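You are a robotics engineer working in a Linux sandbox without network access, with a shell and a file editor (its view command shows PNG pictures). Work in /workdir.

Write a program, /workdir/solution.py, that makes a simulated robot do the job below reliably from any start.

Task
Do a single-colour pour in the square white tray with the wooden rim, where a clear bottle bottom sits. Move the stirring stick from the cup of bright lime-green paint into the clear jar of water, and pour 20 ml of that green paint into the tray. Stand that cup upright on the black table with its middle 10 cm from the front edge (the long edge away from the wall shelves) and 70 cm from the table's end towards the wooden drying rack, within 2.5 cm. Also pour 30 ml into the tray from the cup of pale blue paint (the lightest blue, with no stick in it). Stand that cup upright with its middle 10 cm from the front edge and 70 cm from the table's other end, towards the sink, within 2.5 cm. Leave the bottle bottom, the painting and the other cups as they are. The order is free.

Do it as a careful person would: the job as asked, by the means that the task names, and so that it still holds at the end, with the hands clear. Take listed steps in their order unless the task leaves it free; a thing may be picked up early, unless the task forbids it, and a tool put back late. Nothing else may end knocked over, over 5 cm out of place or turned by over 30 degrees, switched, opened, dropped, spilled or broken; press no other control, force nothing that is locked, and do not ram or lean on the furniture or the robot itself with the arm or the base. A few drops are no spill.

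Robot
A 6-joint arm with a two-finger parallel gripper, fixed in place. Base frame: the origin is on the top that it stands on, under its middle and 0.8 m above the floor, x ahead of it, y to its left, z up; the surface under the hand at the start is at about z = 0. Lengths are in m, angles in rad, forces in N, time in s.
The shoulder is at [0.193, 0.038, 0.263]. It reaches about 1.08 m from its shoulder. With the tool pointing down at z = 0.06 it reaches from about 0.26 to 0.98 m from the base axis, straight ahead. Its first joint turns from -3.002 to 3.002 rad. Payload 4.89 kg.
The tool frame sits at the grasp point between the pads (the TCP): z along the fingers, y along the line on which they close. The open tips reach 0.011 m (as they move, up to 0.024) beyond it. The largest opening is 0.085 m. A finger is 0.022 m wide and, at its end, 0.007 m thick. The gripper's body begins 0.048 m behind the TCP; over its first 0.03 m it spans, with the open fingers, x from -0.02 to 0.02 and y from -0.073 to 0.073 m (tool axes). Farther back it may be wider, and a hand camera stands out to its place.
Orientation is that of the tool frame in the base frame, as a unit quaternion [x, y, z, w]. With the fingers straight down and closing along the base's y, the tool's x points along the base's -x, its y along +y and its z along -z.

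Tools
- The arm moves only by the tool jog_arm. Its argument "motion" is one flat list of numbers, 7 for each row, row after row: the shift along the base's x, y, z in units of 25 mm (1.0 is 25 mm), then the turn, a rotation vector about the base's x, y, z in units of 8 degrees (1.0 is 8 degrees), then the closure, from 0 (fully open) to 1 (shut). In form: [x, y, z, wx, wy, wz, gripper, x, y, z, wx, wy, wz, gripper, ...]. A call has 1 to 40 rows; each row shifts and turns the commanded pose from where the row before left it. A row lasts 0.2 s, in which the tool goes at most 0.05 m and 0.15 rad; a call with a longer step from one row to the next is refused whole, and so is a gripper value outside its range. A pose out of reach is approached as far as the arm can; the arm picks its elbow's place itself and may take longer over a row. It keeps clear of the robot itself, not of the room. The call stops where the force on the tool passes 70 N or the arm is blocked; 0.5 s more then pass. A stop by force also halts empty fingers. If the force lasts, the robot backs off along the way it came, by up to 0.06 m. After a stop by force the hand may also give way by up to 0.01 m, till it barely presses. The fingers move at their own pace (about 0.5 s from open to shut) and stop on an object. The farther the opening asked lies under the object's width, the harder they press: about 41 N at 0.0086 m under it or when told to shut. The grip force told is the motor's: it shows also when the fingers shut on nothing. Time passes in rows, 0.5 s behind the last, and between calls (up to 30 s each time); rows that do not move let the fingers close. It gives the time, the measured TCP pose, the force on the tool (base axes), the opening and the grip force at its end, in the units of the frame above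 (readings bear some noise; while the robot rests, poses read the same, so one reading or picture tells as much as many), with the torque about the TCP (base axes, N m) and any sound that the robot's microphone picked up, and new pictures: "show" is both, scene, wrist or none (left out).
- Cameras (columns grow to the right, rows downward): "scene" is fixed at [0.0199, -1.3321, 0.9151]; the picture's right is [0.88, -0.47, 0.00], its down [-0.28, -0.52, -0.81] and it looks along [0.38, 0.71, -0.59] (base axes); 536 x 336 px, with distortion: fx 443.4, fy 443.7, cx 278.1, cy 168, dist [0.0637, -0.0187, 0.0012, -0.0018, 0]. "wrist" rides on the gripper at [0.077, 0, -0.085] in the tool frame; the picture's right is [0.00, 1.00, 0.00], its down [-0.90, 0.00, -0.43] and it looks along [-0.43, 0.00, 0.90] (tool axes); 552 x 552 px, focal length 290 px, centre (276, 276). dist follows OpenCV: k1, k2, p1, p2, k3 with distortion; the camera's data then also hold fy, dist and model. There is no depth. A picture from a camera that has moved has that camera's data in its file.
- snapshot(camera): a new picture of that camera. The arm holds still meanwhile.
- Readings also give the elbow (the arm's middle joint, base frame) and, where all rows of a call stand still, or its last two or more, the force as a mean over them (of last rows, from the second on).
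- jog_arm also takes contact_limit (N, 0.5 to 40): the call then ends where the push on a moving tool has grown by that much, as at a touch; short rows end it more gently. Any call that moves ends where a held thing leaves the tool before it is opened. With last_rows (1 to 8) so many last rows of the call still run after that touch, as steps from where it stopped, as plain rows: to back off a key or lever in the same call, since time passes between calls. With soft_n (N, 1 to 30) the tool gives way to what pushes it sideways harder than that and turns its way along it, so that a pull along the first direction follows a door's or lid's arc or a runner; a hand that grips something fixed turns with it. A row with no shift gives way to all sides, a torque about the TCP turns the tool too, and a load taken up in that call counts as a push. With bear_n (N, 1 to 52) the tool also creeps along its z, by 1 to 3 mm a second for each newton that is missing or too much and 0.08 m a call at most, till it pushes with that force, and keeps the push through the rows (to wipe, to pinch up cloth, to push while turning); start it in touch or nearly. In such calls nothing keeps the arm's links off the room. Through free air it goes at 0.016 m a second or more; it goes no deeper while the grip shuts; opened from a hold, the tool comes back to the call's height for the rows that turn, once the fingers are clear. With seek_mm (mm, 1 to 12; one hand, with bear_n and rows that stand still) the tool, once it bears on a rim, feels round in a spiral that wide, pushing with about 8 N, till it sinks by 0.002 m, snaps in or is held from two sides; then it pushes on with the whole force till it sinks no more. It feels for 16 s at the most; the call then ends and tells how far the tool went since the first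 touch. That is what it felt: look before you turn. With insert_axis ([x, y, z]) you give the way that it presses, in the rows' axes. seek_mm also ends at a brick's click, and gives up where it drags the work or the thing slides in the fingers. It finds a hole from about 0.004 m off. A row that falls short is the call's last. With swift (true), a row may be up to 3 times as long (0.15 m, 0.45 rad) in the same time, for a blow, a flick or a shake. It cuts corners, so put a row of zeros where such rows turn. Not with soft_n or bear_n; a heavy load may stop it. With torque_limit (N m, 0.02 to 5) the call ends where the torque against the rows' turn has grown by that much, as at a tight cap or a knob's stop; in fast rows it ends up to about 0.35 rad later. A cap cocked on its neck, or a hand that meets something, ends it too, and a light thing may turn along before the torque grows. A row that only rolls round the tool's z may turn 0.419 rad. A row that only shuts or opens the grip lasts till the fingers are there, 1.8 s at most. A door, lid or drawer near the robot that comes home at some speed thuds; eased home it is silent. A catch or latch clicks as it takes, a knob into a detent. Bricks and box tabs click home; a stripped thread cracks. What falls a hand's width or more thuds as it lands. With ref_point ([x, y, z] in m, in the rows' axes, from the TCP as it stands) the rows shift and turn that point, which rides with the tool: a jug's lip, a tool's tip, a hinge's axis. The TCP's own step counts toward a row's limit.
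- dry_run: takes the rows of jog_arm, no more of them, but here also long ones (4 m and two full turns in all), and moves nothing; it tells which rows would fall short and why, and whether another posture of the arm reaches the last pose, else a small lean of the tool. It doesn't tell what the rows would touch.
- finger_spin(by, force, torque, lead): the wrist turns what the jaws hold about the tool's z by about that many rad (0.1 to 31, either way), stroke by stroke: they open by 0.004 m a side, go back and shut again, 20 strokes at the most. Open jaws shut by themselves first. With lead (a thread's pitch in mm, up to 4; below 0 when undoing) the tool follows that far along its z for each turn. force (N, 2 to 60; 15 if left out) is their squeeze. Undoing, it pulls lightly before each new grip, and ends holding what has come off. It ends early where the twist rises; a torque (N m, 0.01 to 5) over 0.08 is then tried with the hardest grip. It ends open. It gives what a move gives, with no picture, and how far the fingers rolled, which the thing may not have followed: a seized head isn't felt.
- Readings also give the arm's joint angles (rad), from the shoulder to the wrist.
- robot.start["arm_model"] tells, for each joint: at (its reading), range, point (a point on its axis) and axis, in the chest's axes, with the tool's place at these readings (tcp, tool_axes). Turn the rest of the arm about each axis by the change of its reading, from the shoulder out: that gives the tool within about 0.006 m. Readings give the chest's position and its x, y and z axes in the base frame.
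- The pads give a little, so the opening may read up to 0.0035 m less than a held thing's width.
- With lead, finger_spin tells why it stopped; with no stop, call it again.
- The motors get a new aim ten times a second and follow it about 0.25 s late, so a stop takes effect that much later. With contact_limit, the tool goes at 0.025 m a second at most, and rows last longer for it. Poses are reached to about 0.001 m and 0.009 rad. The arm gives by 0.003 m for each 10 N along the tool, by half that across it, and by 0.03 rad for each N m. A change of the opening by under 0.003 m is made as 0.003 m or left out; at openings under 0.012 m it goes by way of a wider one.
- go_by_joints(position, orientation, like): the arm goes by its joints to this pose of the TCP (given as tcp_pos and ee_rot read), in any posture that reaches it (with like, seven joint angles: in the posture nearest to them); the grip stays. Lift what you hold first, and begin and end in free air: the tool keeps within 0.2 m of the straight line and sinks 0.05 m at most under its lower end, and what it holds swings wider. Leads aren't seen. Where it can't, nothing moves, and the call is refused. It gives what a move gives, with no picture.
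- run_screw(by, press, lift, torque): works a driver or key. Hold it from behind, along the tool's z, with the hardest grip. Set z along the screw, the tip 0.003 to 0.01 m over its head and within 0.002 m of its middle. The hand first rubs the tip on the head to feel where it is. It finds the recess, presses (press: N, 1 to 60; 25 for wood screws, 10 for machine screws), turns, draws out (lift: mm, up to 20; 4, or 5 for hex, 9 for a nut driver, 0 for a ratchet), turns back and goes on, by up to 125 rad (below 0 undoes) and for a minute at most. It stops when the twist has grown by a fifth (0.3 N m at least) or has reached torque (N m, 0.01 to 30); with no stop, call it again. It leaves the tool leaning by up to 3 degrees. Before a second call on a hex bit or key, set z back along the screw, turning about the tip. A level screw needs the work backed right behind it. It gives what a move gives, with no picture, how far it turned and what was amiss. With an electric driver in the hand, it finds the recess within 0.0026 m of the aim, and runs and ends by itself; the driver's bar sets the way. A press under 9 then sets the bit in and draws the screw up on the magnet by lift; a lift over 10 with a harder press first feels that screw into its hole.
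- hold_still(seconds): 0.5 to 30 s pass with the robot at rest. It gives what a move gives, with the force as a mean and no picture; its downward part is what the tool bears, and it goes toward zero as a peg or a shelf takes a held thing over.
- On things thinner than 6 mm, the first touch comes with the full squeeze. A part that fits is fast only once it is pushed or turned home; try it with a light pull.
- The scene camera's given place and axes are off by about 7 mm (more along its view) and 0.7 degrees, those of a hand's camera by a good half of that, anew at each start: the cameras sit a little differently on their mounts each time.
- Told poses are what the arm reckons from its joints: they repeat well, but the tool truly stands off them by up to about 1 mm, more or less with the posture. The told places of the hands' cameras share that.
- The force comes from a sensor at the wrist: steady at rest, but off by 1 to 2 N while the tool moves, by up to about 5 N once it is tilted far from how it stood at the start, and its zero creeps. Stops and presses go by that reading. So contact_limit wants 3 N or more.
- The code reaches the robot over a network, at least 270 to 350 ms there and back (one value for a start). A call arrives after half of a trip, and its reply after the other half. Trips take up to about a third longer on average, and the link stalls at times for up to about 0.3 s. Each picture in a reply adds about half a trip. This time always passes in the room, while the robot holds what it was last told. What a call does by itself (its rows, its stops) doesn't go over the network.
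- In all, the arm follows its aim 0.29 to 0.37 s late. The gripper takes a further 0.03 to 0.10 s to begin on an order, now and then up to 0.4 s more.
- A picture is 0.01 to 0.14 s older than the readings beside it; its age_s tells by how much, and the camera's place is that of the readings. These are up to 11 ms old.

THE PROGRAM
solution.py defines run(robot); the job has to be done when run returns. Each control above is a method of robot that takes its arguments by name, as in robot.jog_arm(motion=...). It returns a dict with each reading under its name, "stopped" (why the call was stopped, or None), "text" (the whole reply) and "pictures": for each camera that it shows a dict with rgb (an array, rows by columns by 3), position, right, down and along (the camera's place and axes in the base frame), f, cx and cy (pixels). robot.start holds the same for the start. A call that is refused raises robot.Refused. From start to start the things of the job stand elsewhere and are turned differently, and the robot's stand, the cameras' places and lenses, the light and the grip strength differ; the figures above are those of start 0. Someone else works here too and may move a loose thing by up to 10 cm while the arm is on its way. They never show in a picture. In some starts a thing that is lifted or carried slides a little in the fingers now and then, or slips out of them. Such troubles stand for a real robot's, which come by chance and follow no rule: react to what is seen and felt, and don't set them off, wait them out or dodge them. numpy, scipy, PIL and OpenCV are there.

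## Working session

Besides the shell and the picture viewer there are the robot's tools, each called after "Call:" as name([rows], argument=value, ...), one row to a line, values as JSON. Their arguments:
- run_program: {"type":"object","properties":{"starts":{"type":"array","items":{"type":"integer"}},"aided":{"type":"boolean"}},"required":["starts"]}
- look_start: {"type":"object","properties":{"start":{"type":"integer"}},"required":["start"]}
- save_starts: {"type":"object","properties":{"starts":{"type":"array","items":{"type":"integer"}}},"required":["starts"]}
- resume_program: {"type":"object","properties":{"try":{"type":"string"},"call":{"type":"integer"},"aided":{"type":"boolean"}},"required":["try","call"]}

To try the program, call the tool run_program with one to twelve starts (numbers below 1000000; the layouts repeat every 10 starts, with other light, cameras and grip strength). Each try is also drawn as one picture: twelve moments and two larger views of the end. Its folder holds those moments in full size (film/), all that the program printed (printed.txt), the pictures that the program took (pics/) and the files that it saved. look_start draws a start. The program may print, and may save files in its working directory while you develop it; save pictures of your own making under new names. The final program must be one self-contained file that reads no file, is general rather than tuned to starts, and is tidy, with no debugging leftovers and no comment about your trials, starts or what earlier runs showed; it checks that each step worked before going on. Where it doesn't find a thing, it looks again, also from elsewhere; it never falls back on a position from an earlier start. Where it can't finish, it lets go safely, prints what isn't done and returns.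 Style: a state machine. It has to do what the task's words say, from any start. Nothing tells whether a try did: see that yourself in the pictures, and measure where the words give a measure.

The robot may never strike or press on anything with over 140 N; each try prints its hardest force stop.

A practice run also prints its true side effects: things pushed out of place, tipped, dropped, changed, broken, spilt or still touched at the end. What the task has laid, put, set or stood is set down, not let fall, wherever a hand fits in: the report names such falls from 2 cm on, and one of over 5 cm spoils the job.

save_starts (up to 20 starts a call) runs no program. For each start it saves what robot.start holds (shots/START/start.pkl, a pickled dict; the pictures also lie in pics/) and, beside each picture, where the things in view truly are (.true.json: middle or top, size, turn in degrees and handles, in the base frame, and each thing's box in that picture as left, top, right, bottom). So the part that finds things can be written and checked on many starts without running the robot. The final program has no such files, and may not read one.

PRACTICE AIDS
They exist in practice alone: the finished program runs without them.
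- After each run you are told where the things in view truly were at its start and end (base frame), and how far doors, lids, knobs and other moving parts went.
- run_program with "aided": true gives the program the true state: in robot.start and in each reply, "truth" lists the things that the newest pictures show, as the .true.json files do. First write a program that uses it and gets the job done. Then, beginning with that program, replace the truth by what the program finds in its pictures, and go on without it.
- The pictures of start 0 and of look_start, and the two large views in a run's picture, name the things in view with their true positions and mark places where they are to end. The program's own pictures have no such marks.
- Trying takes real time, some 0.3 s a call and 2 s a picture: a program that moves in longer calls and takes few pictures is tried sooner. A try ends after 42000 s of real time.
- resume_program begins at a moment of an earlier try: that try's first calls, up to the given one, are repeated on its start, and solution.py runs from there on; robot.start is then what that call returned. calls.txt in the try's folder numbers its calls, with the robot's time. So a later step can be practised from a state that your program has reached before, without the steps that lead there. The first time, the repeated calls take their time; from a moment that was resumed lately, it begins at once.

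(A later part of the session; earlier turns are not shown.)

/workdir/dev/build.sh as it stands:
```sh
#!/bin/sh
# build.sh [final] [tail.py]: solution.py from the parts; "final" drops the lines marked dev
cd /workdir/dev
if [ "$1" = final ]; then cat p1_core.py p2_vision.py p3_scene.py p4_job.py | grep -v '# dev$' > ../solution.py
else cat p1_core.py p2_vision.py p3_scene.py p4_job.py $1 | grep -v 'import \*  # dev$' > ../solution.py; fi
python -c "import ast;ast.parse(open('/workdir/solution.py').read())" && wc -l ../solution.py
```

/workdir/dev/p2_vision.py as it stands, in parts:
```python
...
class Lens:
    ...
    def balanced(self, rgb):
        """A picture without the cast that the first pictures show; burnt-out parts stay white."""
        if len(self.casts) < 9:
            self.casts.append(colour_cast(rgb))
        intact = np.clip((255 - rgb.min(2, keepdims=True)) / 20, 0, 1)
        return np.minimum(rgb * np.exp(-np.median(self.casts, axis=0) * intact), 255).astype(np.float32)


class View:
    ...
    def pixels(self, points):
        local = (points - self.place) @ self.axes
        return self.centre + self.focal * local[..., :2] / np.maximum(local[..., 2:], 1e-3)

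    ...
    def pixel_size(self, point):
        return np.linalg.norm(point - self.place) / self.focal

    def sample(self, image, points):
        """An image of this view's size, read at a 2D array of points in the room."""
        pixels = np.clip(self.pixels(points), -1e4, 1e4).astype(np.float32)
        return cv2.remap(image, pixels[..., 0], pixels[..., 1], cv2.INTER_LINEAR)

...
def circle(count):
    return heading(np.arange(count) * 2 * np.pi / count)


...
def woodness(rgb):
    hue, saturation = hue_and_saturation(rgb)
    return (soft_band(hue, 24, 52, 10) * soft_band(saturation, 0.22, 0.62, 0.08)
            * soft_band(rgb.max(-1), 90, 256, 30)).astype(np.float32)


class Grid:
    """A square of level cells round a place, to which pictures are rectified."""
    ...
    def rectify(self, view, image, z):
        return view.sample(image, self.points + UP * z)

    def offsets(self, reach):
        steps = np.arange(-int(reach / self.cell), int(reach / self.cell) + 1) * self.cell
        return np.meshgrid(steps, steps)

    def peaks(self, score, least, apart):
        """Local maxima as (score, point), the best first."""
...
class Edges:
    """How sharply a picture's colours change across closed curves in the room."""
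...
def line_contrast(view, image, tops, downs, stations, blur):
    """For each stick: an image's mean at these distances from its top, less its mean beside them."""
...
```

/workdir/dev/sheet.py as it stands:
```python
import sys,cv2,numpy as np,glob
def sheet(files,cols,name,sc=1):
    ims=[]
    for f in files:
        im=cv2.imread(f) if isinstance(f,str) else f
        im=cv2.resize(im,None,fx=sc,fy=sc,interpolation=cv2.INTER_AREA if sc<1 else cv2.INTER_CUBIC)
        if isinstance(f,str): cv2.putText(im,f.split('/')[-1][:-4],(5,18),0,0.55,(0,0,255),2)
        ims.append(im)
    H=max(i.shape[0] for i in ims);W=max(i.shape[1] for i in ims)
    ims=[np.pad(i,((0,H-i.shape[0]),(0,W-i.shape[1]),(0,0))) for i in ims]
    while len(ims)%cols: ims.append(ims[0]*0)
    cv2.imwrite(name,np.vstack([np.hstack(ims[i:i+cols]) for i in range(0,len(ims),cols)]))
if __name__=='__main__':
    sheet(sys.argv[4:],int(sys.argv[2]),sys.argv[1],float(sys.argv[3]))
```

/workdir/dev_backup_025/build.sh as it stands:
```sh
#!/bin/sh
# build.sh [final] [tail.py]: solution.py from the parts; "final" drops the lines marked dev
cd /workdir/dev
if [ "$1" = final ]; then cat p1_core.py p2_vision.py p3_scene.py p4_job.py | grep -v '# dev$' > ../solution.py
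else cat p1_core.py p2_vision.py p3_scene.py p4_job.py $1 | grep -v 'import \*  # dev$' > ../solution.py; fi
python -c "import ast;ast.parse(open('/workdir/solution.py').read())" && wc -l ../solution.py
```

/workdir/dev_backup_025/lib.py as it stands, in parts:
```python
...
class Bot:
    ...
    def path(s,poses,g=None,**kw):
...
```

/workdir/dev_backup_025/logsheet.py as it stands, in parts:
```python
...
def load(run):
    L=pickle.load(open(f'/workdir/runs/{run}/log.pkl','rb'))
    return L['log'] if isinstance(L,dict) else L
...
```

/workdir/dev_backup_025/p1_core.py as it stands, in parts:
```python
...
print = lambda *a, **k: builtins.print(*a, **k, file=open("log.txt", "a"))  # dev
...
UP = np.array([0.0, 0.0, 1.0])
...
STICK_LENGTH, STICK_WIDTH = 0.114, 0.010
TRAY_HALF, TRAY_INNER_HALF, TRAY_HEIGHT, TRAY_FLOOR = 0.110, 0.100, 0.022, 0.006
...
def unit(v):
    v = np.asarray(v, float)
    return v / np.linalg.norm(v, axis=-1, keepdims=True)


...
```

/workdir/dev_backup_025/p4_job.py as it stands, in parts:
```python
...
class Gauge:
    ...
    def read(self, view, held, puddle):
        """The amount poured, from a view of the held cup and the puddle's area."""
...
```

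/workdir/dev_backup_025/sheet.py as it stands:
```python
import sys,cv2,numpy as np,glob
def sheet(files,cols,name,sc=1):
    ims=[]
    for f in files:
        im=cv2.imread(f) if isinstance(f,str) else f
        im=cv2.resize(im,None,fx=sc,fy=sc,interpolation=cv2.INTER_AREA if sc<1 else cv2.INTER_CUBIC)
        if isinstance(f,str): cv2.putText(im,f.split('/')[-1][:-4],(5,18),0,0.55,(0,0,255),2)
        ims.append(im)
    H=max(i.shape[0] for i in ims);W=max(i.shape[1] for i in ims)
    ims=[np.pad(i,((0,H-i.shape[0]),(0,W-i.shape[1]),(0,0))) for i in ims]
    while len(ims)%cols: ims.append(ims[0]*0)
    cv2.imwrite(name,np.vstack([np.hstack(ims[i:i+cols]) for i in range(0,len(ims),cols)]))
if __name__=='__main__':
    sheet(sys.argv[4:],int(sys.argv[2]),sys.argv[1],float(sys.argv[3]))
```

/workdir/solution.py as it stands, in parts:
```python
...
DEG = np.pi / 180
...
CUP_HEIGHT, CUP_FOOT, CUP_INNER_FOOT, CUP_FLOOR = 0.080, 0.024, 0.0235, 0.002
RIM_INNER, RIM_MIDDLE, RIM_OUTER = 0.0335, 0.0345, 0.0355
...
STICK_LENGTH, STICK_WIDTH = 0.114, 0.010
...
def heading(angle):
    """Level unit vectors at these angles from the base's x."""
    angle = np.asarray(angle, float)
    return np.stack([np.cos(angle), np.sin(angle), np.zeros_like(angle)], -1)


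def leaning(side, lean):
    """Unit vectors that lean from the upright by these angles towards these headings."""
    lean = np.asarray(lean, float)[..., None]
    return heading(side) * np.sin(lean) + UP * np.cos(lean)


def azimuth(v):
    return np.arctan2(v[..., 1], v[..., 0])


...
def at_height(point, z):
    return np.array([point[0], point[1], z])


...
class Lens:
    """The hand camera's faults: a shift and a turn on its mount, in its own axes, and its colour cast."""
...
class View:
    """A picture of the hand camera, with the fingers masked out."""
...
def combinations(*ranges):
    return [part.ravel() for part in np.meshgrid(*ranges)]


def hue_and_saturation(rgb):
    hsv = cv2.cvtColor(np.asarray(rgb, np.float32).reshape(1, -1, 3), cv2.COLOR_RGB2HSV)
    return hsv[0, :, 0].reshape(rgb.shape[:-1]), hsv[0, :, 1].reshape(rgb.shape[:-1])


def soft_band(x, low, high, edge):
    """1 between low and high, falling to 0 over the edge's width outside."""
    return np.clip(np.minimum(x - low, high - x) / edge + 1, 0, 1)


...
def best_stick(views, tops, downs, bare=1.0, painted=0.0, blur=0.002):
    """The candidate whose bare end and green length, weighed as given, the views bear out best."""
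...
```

```bash
cd /workdir && cat > dev/t_stick2.py <<'EOF'
import sys,pickle,glob,json,re,os; sys.path.insert(0,'/workdir'); sys.path.insert(0,'/workdir/dev')
from solution import *
import solution as S, rp
data=pickle.load(open('/workdir/dev/stickset.pkl','rb'))
def views(o,gain=1):
    lens=Lens(); lens.error=o['err']; lens.casts=o['casts']; out=[]
    for n in o['ns']:
        p=rp.pic(f"/workdir/runs/{o['run']}/pics/{n:03d}_wrist.png"); p['rgb']=np.clip(p['rgb']*gain,0,255).astype(np.uint8); out.append(View(p,lens))
    return out
def cands(place):
    side, lean = combinations(np.arange(0, 360, 2) * DEG, np.arange(14, 40) * DEG)
    up = leaning(side, lean)
    above_rim = STICK_LENGTH - (CUP_HEIGHT - 0.003) / np.cos(lean)
    return at_height(place, CUP_HEIGHT) + (RIM_INNER - 0.002) * heading(side) + up * above_rim[:, None],-up
old=S.woodness
def A(rgb):
    hue, saturation = hue_and_saturation(rgb)
    return (soft_band(hue, 24, 62, 12) * soft_band(saturation, 0.14, 0.62, 0.09) * soft_band(rgb.max(-1), 90, 256, 30)).astype(np.float32)
def B(rgb):
    hue, saturation = hue_and_saturation(rgb); bright=rgb.max(-1)
    palest=np.interp(bright,[215,255],[.2,.1])
    return (soft_band(hue, 24, 62, 12) * soft_band(saturation/palest, 1, 9, 0.6) * soft_band(bright, 90, 256, 30)).astype(np.float32)
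if __name__=='__main__':
  res={}
  for o in data:
    if o['kind']=='jar': continue
    row=[]
    for gain in (1,1.2,.75):
        vs=views(o,gain)
        for f in (old,A,B):
            S.woodness=f; st=best_stick(vs,*cands(o['place']))
            row.append((st.score,np.degrees(azimuth(st.top-o['place'])),np.degrees(np.arccos(-st.down[2]))))
    res[o['run'],o['ns'][0],o['kind']]=np.array(row)
  pickle.dump(res,open('/tmp/res.pkl','wb'))
EOF
time python3 dev/t_stick2.py; python3 - <<'EOF'
import pickle,numpy as np
np.set_printoptions(linewidth=200,precision=2,suppress=True)
res=pickle.load(open('/tmp/res.pkl','rb'))
pos={k:v for k,v in res.items() if v[1,0]>.17}; neg={k:v for k,v in res.items() if v[1,0]<=.17}
P=np.array(list(pos.values())); N=np.array(list(neg.values()))
print(len(P),len(N),set(k[2] for k in pos)); print('cols: gain 1 (old A B) 1.2 (..) .75 (..)')
for q in (0,10,50): print('pos',q,np.percentile(P[:,:,0],q,axis=0))
for q in (100,90): print('neg',q,np.percentile(N[:,:,0],q,axis=0))
first=[v for k,v in pos.items() if k[1]<30 and k[0][-1]!='9']
F=np.array(first); print('side',F[:,:,1].min(0),F[:,:,1].max(0)); print('lean',F[:,:,2].min(0),F[:,:,2].max(0),F[:,:,2].mean(0))
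for k,v in sorted(pos.items(),key=lambda kv:kv[1][1,0])[:8]: print(k,v[:,0])
for k,v in sorted(neg.items(),key=lambda kv:-kv[1][:,0].max())[:6]: print(k,v[:,0])
EOF
```

```text
88 93 {'green'}
cols: gain 1 (old A B) 1.2 (..) .75 (..)
pos 0 [0.04 0.37 0.35 0.02 0.04 0.04 0.03 0.36 0.29]
pos 10 [0.37 0.58 0.57 0.05 0.26 0.26 0.37 0.58 0.54]
pos 50 [0.55 0.69 0.68 0.38 0.55 0.58 0.55 0.69 0.66]
neg 100 [0.03 0.17 0.17 0.02 0.11 0.05 0.02 0.17 0.13]
neg 90 [0.   0.04 0.02 0.   0.05 0.02 0.   0.04 0.02]
side [-60. -60. -60. -66. -64. -64. -60. -60. -60.] [-56. -56. -56. -56. -52. -52. -56. -56. -56.]
lean [21. 22. 21. 20. 17. 16. 21. 22. 21.] [32. 32. 32. 32. 32. 32. 32. 32. 32.] [26.82 27.   26.52 29.33 27.8  26.9  27.03 27.25 26.46]
('025_start29', 25, 'green') [0.06 0.37 0.35 0.06 0.1  0.09 0.06 0.36 0.3 ]
('025_start29', 21, 'green') [0.07 0.37 0.35 0.06 0.1  0.1  0.07 0.37 0.31]
('025_start20', 328, 'green') [0.26 0.37 0.36 0.26 0.37 0.36 0.26 0.37 0.35]
('025_start29', 60, 'green') [0.04 0.38 0.38 0.05 0.09 0.09 0.03 0.38 0.29]
('024_start2', 43, 'green') [0.34 0.42 0.41 0.02 0.05 0.05 0.34 0.42 0.4 ]
('025_start29', 77, 'green') [0.13 0.44 0.42 0.04 0.08 0.08 0.13 0.44 0.38]
('024_start2', 23, 'green') [0.36 0.45 0.44 0.02 0.04 0.04 0.36 0.46 0.43]
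('024_start2', 21, 'green') [0.36 0.46 0.44 0.03 0.24 0.24 0.36 0.46 0.43]
('025_start29', 43, 'green') [0.03 0.17 0.17 0.02 0.06 0.05 0.02 0.17 0.13]
('025_start29', 319, 'green') [0.   0.04 0.01 0.   0.11 0.05 0.   0.02 0.  ]
('025_start29', 28, 'green') [0.02 0.1  0.08 0.02 0.05 0.05 0.01 0.09 0.05]
('024_start10', 215, 'blue') [0.02 0.08 0.04 0.02 0.08 0.05 0.02 0.08 0.04]
('024_start9', 353, 'blue') [0.   0.02 0.   0.   0.07 0.02 0.   0.01 0.  ]
('024_start9', 233, 'blue') [0.   0.02 0.   0.   0.07 0.02 0.   0.01 0.  ]
real	1m50.278s
user	1m49.198s
sys	0m1.070s
```

```bash
cd /workdir && python3 - <<'EOF'
import pickle,numpy as np
np.set_printoptions(linewidth=200,precision=2,suppress=True)
res=pickle.load(open('/tmp/res.pkl','rb'))
for k,v in res.items():
    if v[1,0]>.17 and k[1] in (25,26,28,31,43,49): print(k,'old',v[0],'A',v[1])
EOF
grep -l "held thing left" runs/*/log.txt runs/*/printed.txt; for f in $(grep -l "held thing left" runs/02*/log.txt); do echo $f; grep -B3 "held thing left" $f | cut -c1-330 | head -4; done
```

```text
('019_start0', 25, 'green') old [  0.58 -58.    26.  ] A [  0.7 -58.   27. ]
('024_start1', 26, 'green') old [  0.57 -58.    27.  ] A [  0.69 -58.    28.  ]
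('020_start11', 26, 'green') old [  0.53 -58.    28.  ] A [  0.67 -58.    28.  ]
('020_start12', 26, 'green') old [  0.5 -58.   27. ] A [  0.66 -58.    27.  ]
('024_start13', 26, 'green') old [  0.61 -58.    26.  ] A [  0.73 -58.    28.  ]
('024_start2', 26, 'green') old [  0.36 -60.    32.  ] A [  0.46 -60.    32.  ]
('024_start2', 43, 'green') old [  0.34 -60.    33.  ] A [  0.42 -60.    33.  ]
('024_start4', 26, 'green') old [  0.57 -58.    27.  ] A [  0.7 -58.   28. ]
('024_start6', 26, 'green') old [  0.61 -58.    25.  ] A [  0.71 -58.    27.  ]
('024_start7', 26, 'green') old [  0.46 -58.    29.  ] A [  0.69 -58.    26.  ]
('024_start7', 43, 'green') old [  0.48 -60.    31.  ] A [  0.69 -58.    29.  ]
('024_start9', 25, 'green') old [  0.49 166.    31.  ] A [  0.7 168.   30. ]
('024_start9', 28, 'green') old [  0.37 170.    34.  ] A [  0.69 170.    33.  ]
('024_start15', 26, 'green') old [  0.52 -58.    27.  ] A [  0.69 -58.    27.  ]
('024_start10', 26, 'green') old [  0.44 -58.    30.  ] A [  0.72 -58.    26.  ]
('024_start19', 31, 'green') old [  0.61 168.    25.  ] A [  0.74 168.    26.  ]
('025_start20', 26, 'green') old [  0.6 -58.   24. ] A [  0.73 -56.    24.  ]
('025_start21', 26, 'green') old [  0.59 -58.    24.  ] A [  0.69 -56.    23.  ]
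('025_start21', 43, 'green') old [  0.58 -60.    28.  ] A [  0.68 -60.    28.  ]
('025_start22', 26, 'green') old [  0.41 -58.    29.  ] A [  0.69 -58.    25.  ]
('025_start23', 26, 'green') old [  0.57 -58.    26.  ] A [  0.7 -58.   28. ]
('025_start24', 26, 'green') old [  0.57 -58.    24.  ] A [  0.71 -58.    27.  ]
('025_start25', 26, 'green') old [  0.47 -58.    30.  ] A [  0.67 -58.    28.  ]
('025_start26', 49, 'green') old [  0.5 -58.   24. ] A [  0.67 -56.    22.  ]
('025_start27', 26, 'green') old [  0.58 -58.    27.  ] A [  0.7 -58.   27. ]
('025_start28', 26, 'green') old [  0.51 -58.    25.  ] A [  0.7 -58.   26. ]
('025_start29', 25, 'green') old [  0.06 170.    27.  ] A [  0.37 164.    31.  ]
runs/019_start4/log.txt
runs/021_start2/log.txt
runs/023_start7/log.txt
runs/024_start2/log.txt
runs/024_start7/log.txt
runs/019_start4/printed.txt
runs/021_start2/printed.txt
runs/023_start7/printed.txt
runs/024_start2/printed.txt
runs/024_start7/printed.txt
runs/025_start21/printed.txt
runs/021_start2/log.txt
[57] pick_stick
  green Cup(place=array([ 0.56353804, -0.07600718,  0.        ]), hue=102.30464172363281, saturation=0.9871425628662109, whiteness=246.11181640625, stick=Stick(top=array([ 0.58543596, -0.1139355 ,  0.09967748]), down=array([-0.26495963,  0.45892354, -0.8480481 ]), score=0.47472143173217773), bare=False)
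  cup again [ 0.2 -1.   0. ]
pick_stick: a move ended early: stopped in row 6: the held thing left the tool; the commanded pose is now the measured one
runs/023_start7/log.txt
[78] pick_stick
  green Cup(place=array([ 0.56366103, -0.07581393,  0.        ]), hue=102.64717102050781, saturation=0.991773784160614, whiteness=224.290283203125, stick=Stick(top=array([ 0.5869345 , -0.11305927,  0.10546252]), down=array([-0.23230132,  0.37175982, -0.89879405]), score=0.6641647815704346), bare=False)
  cup again [-0.1 -0.3  0. ]
pick_stick: a move ended early: stopped in row 6: the held thing left the tool; the commanded pose is now the measured one
runs/024_start2/log.txt
[60] pick_stick
  green Cup(place=array([ 0.56355108, -0.07601747,  0.        ]), hue=102.3087158203125, saturation=0.9882322549819946, stick=Stick(top=array([ 0.58552512, -0.11407762,  0.10071707]), down=array([-0.25751904,  0.44603606, -0.8571673 ]), score=0.4755701422691345), bare=False)
  cup again [ 0.2 -1.2  0. ]
pick_stick: a move ended early: stopped in row 6: the held thing left the tool; the commanded pose is now the measured one
runs/024_start7/log.txt
[60] pick_stick
  green Cup(place=array([ 0.56354793, -0.07606336,  0.        ]), hue=103.07484436035156, saturation=0.9918168783187866, stick=Stick(top=array([ 0.58682141, -0.1133087 ,  0.10546252]), down=array([-0.23230132,  0.37175982, -0.89879405]), score=0.6582638025283813), bare=False)
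  cup again [ 0.2 -0.2  0. ]
pick_stick: a move ended early: stopped in row 7: the held thing left the tool; the commanded pose is now the measured one
```

```bash
cd /workdir && cat > dev/t_stick3.py <<'EOF'
import sys; sys.path.insert(0,'/workdir/dev')
from t_stick2 import *
S.woodness=A
def outlines(tops,downs,length=0.065):
    half=STICK_WIDTH/2; arc=np.linspace(0,np.pi,9)[1:-1]; side=np.linspace(half,length,16)
    along=np.concatenate([side[::-1],half*(1-np.sin(arc)),side]); across=np.concatenate([np.full(16,half),half*np.cos(arc),np.full(16,-half)])
    width=unit(np.cross(UP,downs))
    w=np.where(along<0.027,1,.4); w[[0,-1]]=0; w[16:23]=2
    return tops[:,None]+along[:,None]*downs[:,None]+across[:,None]*width[:,None],w
def cands2(place,side,lean,rest):
    up = leaning(side, lean)
    above_rim = STICK_LENGTH - (CUP_HEIGHT - 0.003) / np.cos(lean)
    return at_height(place, CUP_HEIGHT) + rest[:,None] * heading(side) + up * above_rim[:, None],-up
def wood(v,tops,downs):
    im=A(v.rgb); return line_contrast(v,im,tops,downs,np.linspace(0.004, 0.02, 5),.002)-.4*line_contrast(v,im,tops,downs,[-.004],.002)
def find(vs,place,ww=.3):
    E=[Edges(v,1.2) for v in vs]
    side,lean,rest=combinations(np.arange(0,360,2)*DEG,np.arange(14,40,2)*DEG,[.028,.030,.032])
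    tops,downs=cands2(place,side,lean,rest); o,w=outlines(tops,downs)
    e=np.mean([x.along(o,.04,w) for x in E],0); c=np.mean([wood(v,tops,downs) for v in vs],0)
    i=np.argmax(e+ww*c)
    return e[i]+ww*c[i],e[i],c[i],np.degrees(side[i]),np.degrees(lean[i]),rest[i]*1000,*(1000*(tops[i]-place))
if __name__=='__main__':
  res={}
  for o in data:
    if o['kind']=='jar': continue
    res[o['run'],o['ns'][0],o['kind']]=np.array([find(views(o,g),o['place']) for g in (1,1.25,.75)])
  pickle.dump(res,open('/tmp/res3.pkl','wb'))
EOF
cat > dev/t_stick3b.py <<'EOF'
import pickle,numpy as np
np.set_printoptions(linewidth=200,precision=2,suppress=True)
res=pickle.load(open('/tmp/res3.pkl','rb')); r0=pickle.load(open('/tmp/res.pkl','rb'))
ispos=lambda k: r0[k][1,0]>.17 or k in (('025_start29',43,'green'),('025_start29',28,'green'))
pos={k:v for k,v in res.items() if ispos(k)}; neg={k:v for k,v in res.items() if not ispos(k)}
P=np.array(list(pos.values())); N=np.array(list(neg.values()))
for q in (0,10,50): print('pos',q,np.percentile(P[:,:,0],q,axis=0),np.percentile(P[:,:,1],q,axis=0))
for q in (100,90,50): print('neg',q,np.percentile(N[:,:,0],q,axis=0),np.percentile(N[:,:,1],q,axis=0))
F=np.array([v for k,v in pos.items() if k[1]<30 and k[0][-1]!='9'])
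for g in range(3): print('min',F[:,g,3:].min(0),'max',F[:,g,3:].max(0),'mean',F[:,g,3:].mean(0))
for k,v in sorted(pos.items(),key=lambda kv:kv[1][:,0].min())[:5]: print(k,v[:,0],v[:,3:5].ravel())
for k,v in sorted(neg.items(),key=lambda kv:-kv[1][:,0].max())[:5]: print(k,v[:,0],v[:,3:5].ravel())
EOF
time python3 dev/t_stick3.py; python3 dev/t_stick3b.py
```

```text
pos 0 [0.71 0.69 0.7 ] [0.62 0.63 0.61]
pos 10 [0.83 0.74 0.82] [0.64 0.66 0.63]
pos 50 [0.87 0.84 0.86] [0.68 0.7  0.67]
neg 100 [0.83 0.83 0.83] [0.83 0.83 0.83]
neg 90 [0.74 0.72 0.74] [0.74 0.72 0.74]
neg 50 [0.66 0.65 0.64] [0.66 0.65 0.64]
min [302.    16.    28.    21.49 -36.11 101.73] max [306.    30.    30.    22.9  -30.21 112.58] mean [302.79  26.46  29.48  22.49 -34.99 104.8 ]
min [302.    16.    28.    21.49 -36.11 101.73] max [308.    30.    30.    23.52 -29.43 112.58] mean [305.51  20.03  28.3   22.55 -31.7  109.78]
min [302.    18.    28.    21.49 -36.11 101.73] max [306.    30.    30.    22.9  -30.91 111.42] mean [302.75  26.59  29.48  22.49 -35.03 104.7 ]
('024_start2', 43, 'green') [0.8  0.69 0.79] [308.  14. 306.  14. 308.  14.]
('024_start2', 23, 'green') [0.82 0.7  0.81] [306.  20. 306.  20. 306.  20.]
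('025_start29', 28, 'green') [0.71 0.71 0.7 ] [118.  14. 118.  14. 118.  14.]
('025_start29', 25, 'green') [0.83 0.71 0.82] [166.  28. 168.  28. 166.  28.]
('024_start2', 26, 'green') [0.83 0.71 0.82] [306.  18. 306.  18. 306.  18.]
('025_start20', 332, 'blue') [0.83 0.83 0.83] [98. 16. 98. 16. 98. 16.]
('024_start10', 362, 'blue') [0.82 0.8  0.81] [ 96.  18. 100.  18. 100.  18.]
('024_start10', 246, 'blue') [0.79 0.76 0.79] [102.  18. 102.  18. 102.  18.]
('019_start0', 158, 'blue') [0.76 0.74 0.75] [126.  16. 128.  16. 126.  16.]
('025_start25', 174, 'blue') [0.76 0.73 0.75] [126.  16. 128.  16. 126.  16.]
real	1m55.801s
user	1m48.659s
sys	0m8.057s
```

```bash
cd /workdir && cat > dev/t_stick3.py <<'EOF'
import sys; sys.path.insert(0,'/workdir/dev')
from t_stick2 import *
def cands2(place,side,lean,rest):
    up = leaning(side, lean)
    above_rim = STICK_LENGTH - (CUP_HEIGHT - 0.003) / np.cos(lean)
    return at_height(place, CUP_HEIGHT) + rest * heading(side) + up * above_rim[:, None],-up
def ridge(view,image,tops,downs,stations,blur,full):
    points = tops[:, None] + np.array(stations)[:, None] * downs[:, None]
    across = unit(np.cross(downs, tops - view.place))[:, None] * 0.9 * STICK_WIDTH
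    blurred = cv2.GaussianBlur(image * view.open, (0, 0), max(0.6, blur / view.pixel_size(tops.mean(0))))
    on, left, right = (view.sample(blurred, points + side * across) for side in (0, -1, 1))
    return np.clip((on - np.maximum(left,right))/full,0,1).mean(1)
def find(vs,place):
    side,lean=combinations(np.arange(0,360,2)*DEG,np.arange(18,40,1)*DEG)
    tops,downs=cands2(place,side,lean,.030)
    st=np.linspace(0.003, 0.023, 6)
    W=[A(v.rgb) for v in vs]; R=[np.log(v.rgb[...,0]+25) for v in vs]
    w=np.mean([ridge(v,i,tops,downs,st,.002,.8)-.4*ridge(v,i,tops,downs,[-.004],.002,.8) for v,i in zip(vs,W)],0)
    r=np.mean([ridge(v,i,tops,downs,st,.002,.6)-.4*ridge(v,i,tops,downs,[-.004],.002,.6) for v,i in zip(vs,R)],0)
    i=np.argmax(w+r)
    return w[i]+r[i],r[i],w[i],np.degrees(side[i]),np.degrees(lean[i]),r.max(),*(1000*(tops[i]-place))
if __name__=='__main__':
  res={}
  for o in data:
    if o['kind']=='jar': continue
    res[o['run'],o['ns'][0],o['kind']]=np.array([find(views(o,g),o['place']) for g in (1,1.25,.75)])
  pickle.dump(res,open('/tmp/res3.pkl','wb'))
EOF
time python3 dev/t_stick3.py; python3 dev/t_stick3b.py
```

```text
pos 0 [0.45 0.44 0.42] [0.21 0.22 0.19]
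pos 10 [1.23 0.71 1.22] [0.63 0.59 0.63]
pos 50 [1.63 1.31 1.61] [0.82 0.79 0.8 ]
neg 100 [0.83 0.84 0.82] [0.83 0.84 0.82]
neg 90 [0.81 0.82 0.79] [0.81 0.82 0.79]
neg 50 [0.49 0.47 0.47] [0.49 0.47 0.47]
min [302.    22.     0.69  22.4  -36.12 102.71] max [304.    29.     0.9   23.81 -34.48 108.7 ] mean [303.38  26.31   0.82  23.32 -35.39 105.14]
min [300.    22.     0.64  21.27 -36.88 101.73] max [304.    30.     0.9   23.78 -34.48 108.7 ] mean [302.56  25.82   0.8   22.76 -35.65 105.55]
min [302.    23.     0.68  22.4  -36.12 102.71] max [304.    29.     0.89  23.81 -34.7  107.94] mean [303.31  26.51   0.81  23.29 -35.45 104.97]
('025_start29', 28, 'green') [0.45 0.46 0.42] [116.  18. 120.  18. 116.  18.]
('024_start9', 28, 'green') [1.27 0.44 1.26] [170.  31. 116.  18. 170.  31.]
('025_start20', 328, 'green') [0.61 0.62 0.59] [ 0. 18.  0. 18.  0. 18.]
('024_start9', 21, 'green') [1.45 0.61 1.44] [168.  27. 172.  18. 168.  27.]
('025_start29', 21, 'green') [1.07 0.66 1.06] [168.  25. 166.  25. 168.  26.]
('024_start6', 192, 'blue') [0.83 0.84 0.81] [334.  18. 334.  18. 334.  18.]
('020_start11', 154, 'blue') [0.82 0.84 0.81] [334.  18. 334.  18. 334.  18.]
('020_start12', 156, 'blue') [0.83 0.84 0.82] [334.  18. 334.  18. 334.  18.]
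('025_start23', 171, 'blue') [0.83 0.84 0.82] [334.  18. 334.  18. 334.  18.]
('025_start26', 184, 'blue') [0.82 0.84 0.81] [336.  18. 336.  18. 336.  18.]
real	1m17.737s
user	1m12.110s
sys	0m5.364s
```

```bash
cd /workdir && python3 - <<'EOF'
s=open('dev/t_stick3.py').read()
s=s.replace("R=[np.log(v.rgb[...,0]+25) for v in vs]","R=[opened(v,place) for v in vs]").replace("np.arange(18,40,1)","np.arange(20,40,1)")
s=s.replace("def find(","""def opened(v,place):
    n=2*int(.003/v.pixel_size(at_height(place,.09)))+1
    return cv2.morphologyEx(np.log(v.rgb[...,0]+25),cv2.MORPH_OPEN,cv2.getStructuringElement(cv2.MORPH_ELLIPSE,(n,n)))
def find(""")
open('dev/t_stick3.py','w').write(s)
EOF
time python3 dev/t_stick3.py; python3 dev/t_stick3b.py
```

```text
pos 0 [0.4  0.37 0.38] [0.03 0.03 0.03]
pos 10 [1.22 0.73 1.22] [0.64 0.61 0.63]
pos 50 [1.64 1.35 1.63] [0.83 0.81 0.81]
neg 100 [0.79 0.8  0.76] [0.79 0.8  0.76]
neg 90 [0.74 0.76 0.73] [0.74 0.76 0.73]
neg 50 [0.37 0.36 0.36] [0.37 0.36 0.36]
min [302.    21.     0.65  22.3  -36.12 102.71] max [304.    29.     0.91  23.81 -34.24 109.43] mean [303.41  25.98   0.82  23.32 -35.35 105.43]
min [300.    21.     0.64  21.27 -36.88 101.73] max [304.    30.     0.91  23.78 -34.24 109.43] mean [302.69  25.56   0.81  22.83 -35.58 105.79]
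min [302.    21.     0.64  22.4  -36.12 102.71] max [304.    29.     0.9   23.81 -34.24 109.43] mean [303.41  26.3    0.81  23.34 -35.39 105.16]
('025_start29', 28, 'green') [0.4  0.37 0.38] [164.  24. 190.  29. 164.  25.]
('025_start20', 328, 'green') [0.42 0.42 0.41] [ 2. 20.  2. 20.  2. 20.]
('024_start9', 28, 'green') [1.39 0.5  1.36] [170.  30. 170.  29. 170.  30.]
('024_start9', 21, 'green') [1.45 0.65 1.44] [168.  28. 174.  20. 168.  28.]
('025_start29', 21, 'green') [1.08 0.66 1.06] [166.  26. 168.  26. 166.  27.]
('024_start6', 192, 'blue') [0.79 0.8  0.76] [334.  20. 334.  20. 334.  20.]
('025_start23', 171, 'blue') [0.76 0.78 0.75] [334.  23. 334.  25. 334.  22.]
('024_start2', 185, 'blue') [0.76 0.77 0.74] [336.  22. 336.  22. 336.  25.]
('024_start15', 172, 'blue') [0.76 0.77 0.75] [336.  20. 336.  24. 336.  20.]
('024_start13', 189, 'blue') [0.75 0.76 0.73] [336.  20. 336.  20. 336.  20.]
real	1m19.752s
user	1m14.017s
sys	0m5.049s
```

```bash
cd /workdir && cat > dev/t_stick4.py <<'EOF'
import sys; sys.path.insert(0,'/workdir/dev')
from t_stick3 import *
from sheet import sheet
ims=[]
for key in (('024_start6',192),('025_start29',28),('025_start20',328),('025_start29',43)):
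    o=[o for o in data if (o['run'],o['ns'][0])==key][0]; vs=views(o); r=find(vs,o['place'])
    t,d=cands2(o['place'],np.radians([r[3]]),np.radians([r[4]]),.03)
    for v in vs:
        c=v.pixels(at_height(o['place'],.08)).astype(int); im=cv2.resize(v.rgb[c[1]-90:c[1]+90,c[0]-90:c[0]+90,::-1].astype(np.uint8),None,fx=2,fy=2)
        for s in (0,.012,.024): cv2.circle(im,tuple(((v.pixels(t[0]+s*d[0])-c+90.5)*2).astype(int)),3,(0,0,255),1)
        ims.append(im)
sheet(ims,4,'/workdir/pics/a.png',1)
EOF
python3 dev/t_stick4.py
```

```text
(no output)
```

View /workdir/pics/a.png

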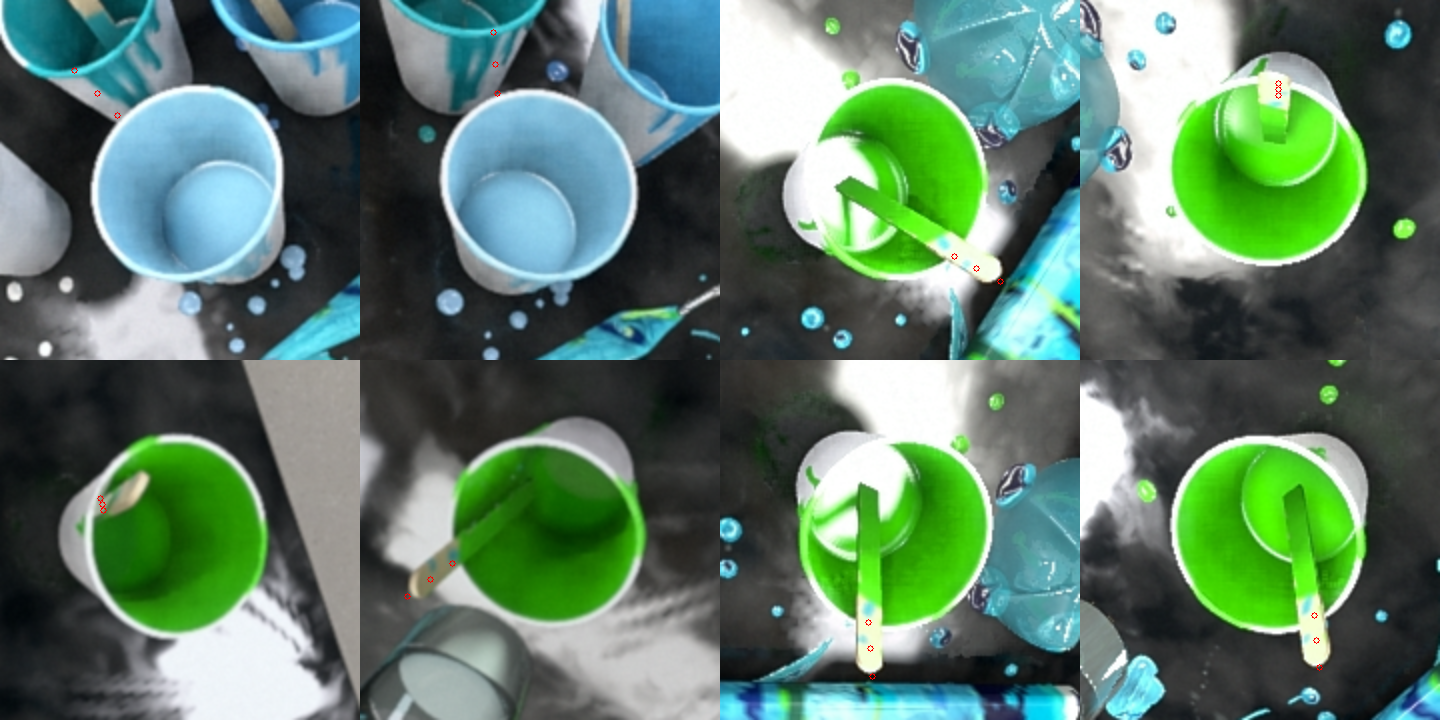

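```bash
cd /workdir && sed -i 's/intact = np.clip((255 - rgb.min(2, keepdims=True)) \/ 20, 0, 1)/intact = np.clip((255 - rgb) \/ 30, 0, 1)/; s/burnt-out parts stay white/burnt-out channels stay at full/' dev/p2_vision.py && dev/build.sh final && cat > dev/t_stick3.py <<'EOF'
import sys; sys.path.insert(0,'/workdir/dev')
from t_stick2 import *
def cands2(place,side,lean,rest):
    up = leaning(side, lean)
    above_rim = STICK_LENGTH - (CUP_HEIGHT - 0.003) / np.cos(lean)
    return at_height(place, CUP_HEIGHT) + rest * heading(side) + up * above_rim[:, None],-up
def C(rgb):
    hue, saturation = hue_and_saturation(rgb); bright=rgb.max(-1)
    palest=np.interp(bright,[225,255],[.17,.07])
    return (soft_band(hue, 24, 64, 12) * soft_band(saturation/palest, 1, 9, 0.6) * soft_band(bright, 90, 256, 30)).astype(np.float32)
def find(vs,place,f):
    side,lean=combinations(np.arange(0,360,2)*DEG,np.arange(18,40,1)*DEG)
    tops,downs=cands2(place,side,lean,.030)
    S.woodness=f; st=best_stick(vs,tops,downs)
    return st.score,0,0,np.degrees(azimuth(st.top-place))%360,np.degrees(np.arccos(-st.down[2])),*(1000*(st.top-place))
if __name__=='__main__':
  res={}
  for o in data:
    if o['kind']=='jar': continue
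    V=[views(o,g) for g in (1,1.25,.75)]
    res[o['run'],o['ns'][0],o['kind']]=np.array([find(v,o['place'],f) for f in (C,A) for v in V])
  pickle.dump(res,open('/tmp/res3.pkl','wb'))
EOF
time python3 dev/t_stick3.py; python3 dev/t_stick3b.py
```

```text
1805 ../solution.py
pos 0 [0.36 0.09 0.06 0.35 0.06 0.07] [0. 0. 0. 0. 0. 0.]
pos 10 [0.7  0.43 0.44 0.69 0.33 0.43] [0. 0. 0. 0. 0. 0.]
pos 50 [0.73 0.72 0.72 0.72 0.54 0.71] [0. 0. 0. 0. 0. 0.]
neg 100 [0.06 0.07 0.05 0.07 0.11 0.07] [0. 0. 0. 0. 0. 0.]
neg 90 [0.02 0.04 0.02 0.03 0.03 0.03] [0. 0. 0. 0. 0. 0.]
neg 50 [0.   0.02 0.   0.01 0.02 0.01] [0. 0. 0. 0. 0. 0.]
min [304.    26.    23.72 -35.3  103.66] max [304.    28.    23.81 -35.17 105.46] mean [304.    27.15  23.78 -35.26 104.44]
min [300.    19.    21.22 -36.76 100.72] max [304.    31.    23.81 -33.66 110.79] mean [303.38  26.33  23.29 -35.36 105.1 ]
min [300.    26.    21.22 -36.76 100.72] max [304.    31.    23.81 -35.17 105.46] mean [303.61  27.51  23.54 -35.42 104.09]
('025_start29', 28, 'green') [0.65 0.1  0.06 0.4  0.07 0.07] [170.  31.  70.  32. 162.  30. 168.  30.  70.  33. 162.  30.]
('025_start29', 43, 'green') [0.76 0.09 0.25 0.73 0.06 0.15] [168.  28. 174.  28. 168.  31. 168.  28. 174.  28. 168.  31.]
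('025_start29', 25, 'green') [0.74 0.13 0.37 0.54 0.11 0.34] [168.  27. 174.  26. 166.  29. 168.  27. 174.  27. 166.  29.]
('025_start29', 60, 'green') [0.78 0.15 0.45 0.76 0.12 0.38] [168.  27. 174.  27. 170.  29. 168.  27. 174.  28. 170.  29.]
('025_start29', 77, 'green') [0.78 0.15 0.44 0.74 0.12 0.41] [168.  28. 174.  27. 166.  30. 168.  28. 174.  28. 166.  30.]
('025_start29', 319, 'green') [0.02 0.07 0.01 0.04 0.11 0.02] [152.  18. 150.  18.  80.  38. 154.  18. 150.  18.  46.  36.]
('024_start10', 215, 'blue') [0.05 0.06 0.05 0.07 0.07 0.07] [264.  22. 264.  22. 264.  22. 264.  24. 264.  24. 264.  24.]
('020_start11', 54, 'green') [0.06 0.03 0.   0.   0.01 0.  ] [284.  39. 278.  39.   0.  18. 282.  39. 278.  39.  22.  32.]
('024_start9', 89, 'green') [0.02 0.06 0.   0.01 0.01 0.  ] [208.  38. 350.  18. 280.  20.  16.  18. 138.  18.  24.  18.]
('024_start9', 233, 'blue') [0.02 0.03 0.   0.02 0.06 0.01] [318.  28.  22.  27.  46.  20.  24.  19.  24.  24.  30.  28.]
real	1m16.930s
user	1m15.635s
sys	0m0.530s
```

```bash
cd /workdir && cat > dev/t_tray5.py <<'EOF'
import sys; sys.path.insert(0,'/workdir/dev')
from t_stick3 import *
def scores(views, middle, half):
    grid = Grid(middle, half, 0.003)
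    wood, light, shown = 0, 0, 0.02
    for view in views:
        trust = grid.rectify(view, view.open, TRAY_HEIGHT)
        wood = wood + trust * grid.rectify(view, S.woodness(view.rgb), TRAY_HEIGHT)
        light = light + trust * grid.rectify(view, soft_band(view.rgb.max(2), 130, 256, 50), TRAY_HEIGHT)
        shown = shown + trust
    wood, light = (wood / shown).astype(np.float32), (light / shown).astype(np.float32)
    x, y = grid.offsets(1.6 * TRAY_HALF); best=0
    for yaw in np.arange(0, 90, 15) * DEG:
        out = np.maximum(np.abs(x * np.cos(yaw) + y * np.sin(yaw)), np.abs(y * np.cos(yaw) - x * np.sin(yaw)))
        rim, floor = soft_band(out, TRAY_HALF - 0.008, TRAY_HALF - 0.002, 0.003), 1.0 * (out < TRAY_HALF - 0.03)
        best = np.maximum(best,cv2.filter2D(wood, -1, rim / rim.sum() - floor / floor.sum()) * cv2.filter2D(light, -1, floor / floor.sum()))
    pk=grid.peaks(best,0.01,.1); return pk[0][0],pk[1][0]
for run in sorted({o['run'] for o in data})[::2]+['025_start29','025_start20']:
    o=dict([o for o in data if o['run']==run][0]); ns=[int(os.path.basename(f)[:3]) for f in sorted(glob.glob(f'/workdir/runs/{run}/pics/*_wrist.png'))]
    o['ns']=ns[1:4]; row=[]
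    for g in (1,1.2):
        vs=views(o,g)
        for f in (old,C): S.woodness=f; row+=scores(vs,np.array([.55,-.3,0]),.7)
    print(run,np.round(row,2))
EOF
time python3 dev/t_tray5.py
```

```text
019_start0 [0.92 0.19 0.94 0.19 0.71 0.19 0.91 0.19]
020_start12 [0.89 0.06 0.88 0.07 0.48 0.12 0.91 0.07]
022_start3 [0.9  0.13 0.95 0.14 0.54 0.14 0.93 0.15]
022_start8 [0.78 0.18 0.96 0.09 0.31 0.08 0.85 0.21]
024_start10 [0.87 0.05 0.94 0.07 0.6  0.15 0.93 0.08]
024_start15 [0.87 0.17 0.94 0.08 0.36 0.1  0.91 0.18]
024_start2 [0.71 0.17 0.9  0.18 0.27 0.06 0.79 0.19]
024_start6 [0.93 0.14 0.96 0.15 0.74 0.17 0.96 0.15]
024_start9 [0.9  0.19 0.91 0.2  0.54 0.12 0.87 0.21]
025_start21 [0.92 0.16 0.95 0.16 0.79 0.17 0.94 0.16]
025_start23 [0.84 0.18 0.94 0.18 0.35 0.1  0.87 0.19]
025_start25 [0.84 0.17 0.93 0.07 0.43 0.11 0.92 0.07]
025_start27 [0.87 0.2  0.92 0.19 0.43 0.11 0.9  0.2 ]
025_start29 [0.92 0.2  0.9  0.21 0.46 0.1  0.92 0.23]
025_start29 [0.92 0.2  0.9  0.21 0.46 0.1  0.92 0.23]
025_start20 [0.9  0.05 0.95 0.06 0.81 0.17 0.95 0.07]
real	0m19.845s
user	0m19.514s
sys	0m0.577s
```

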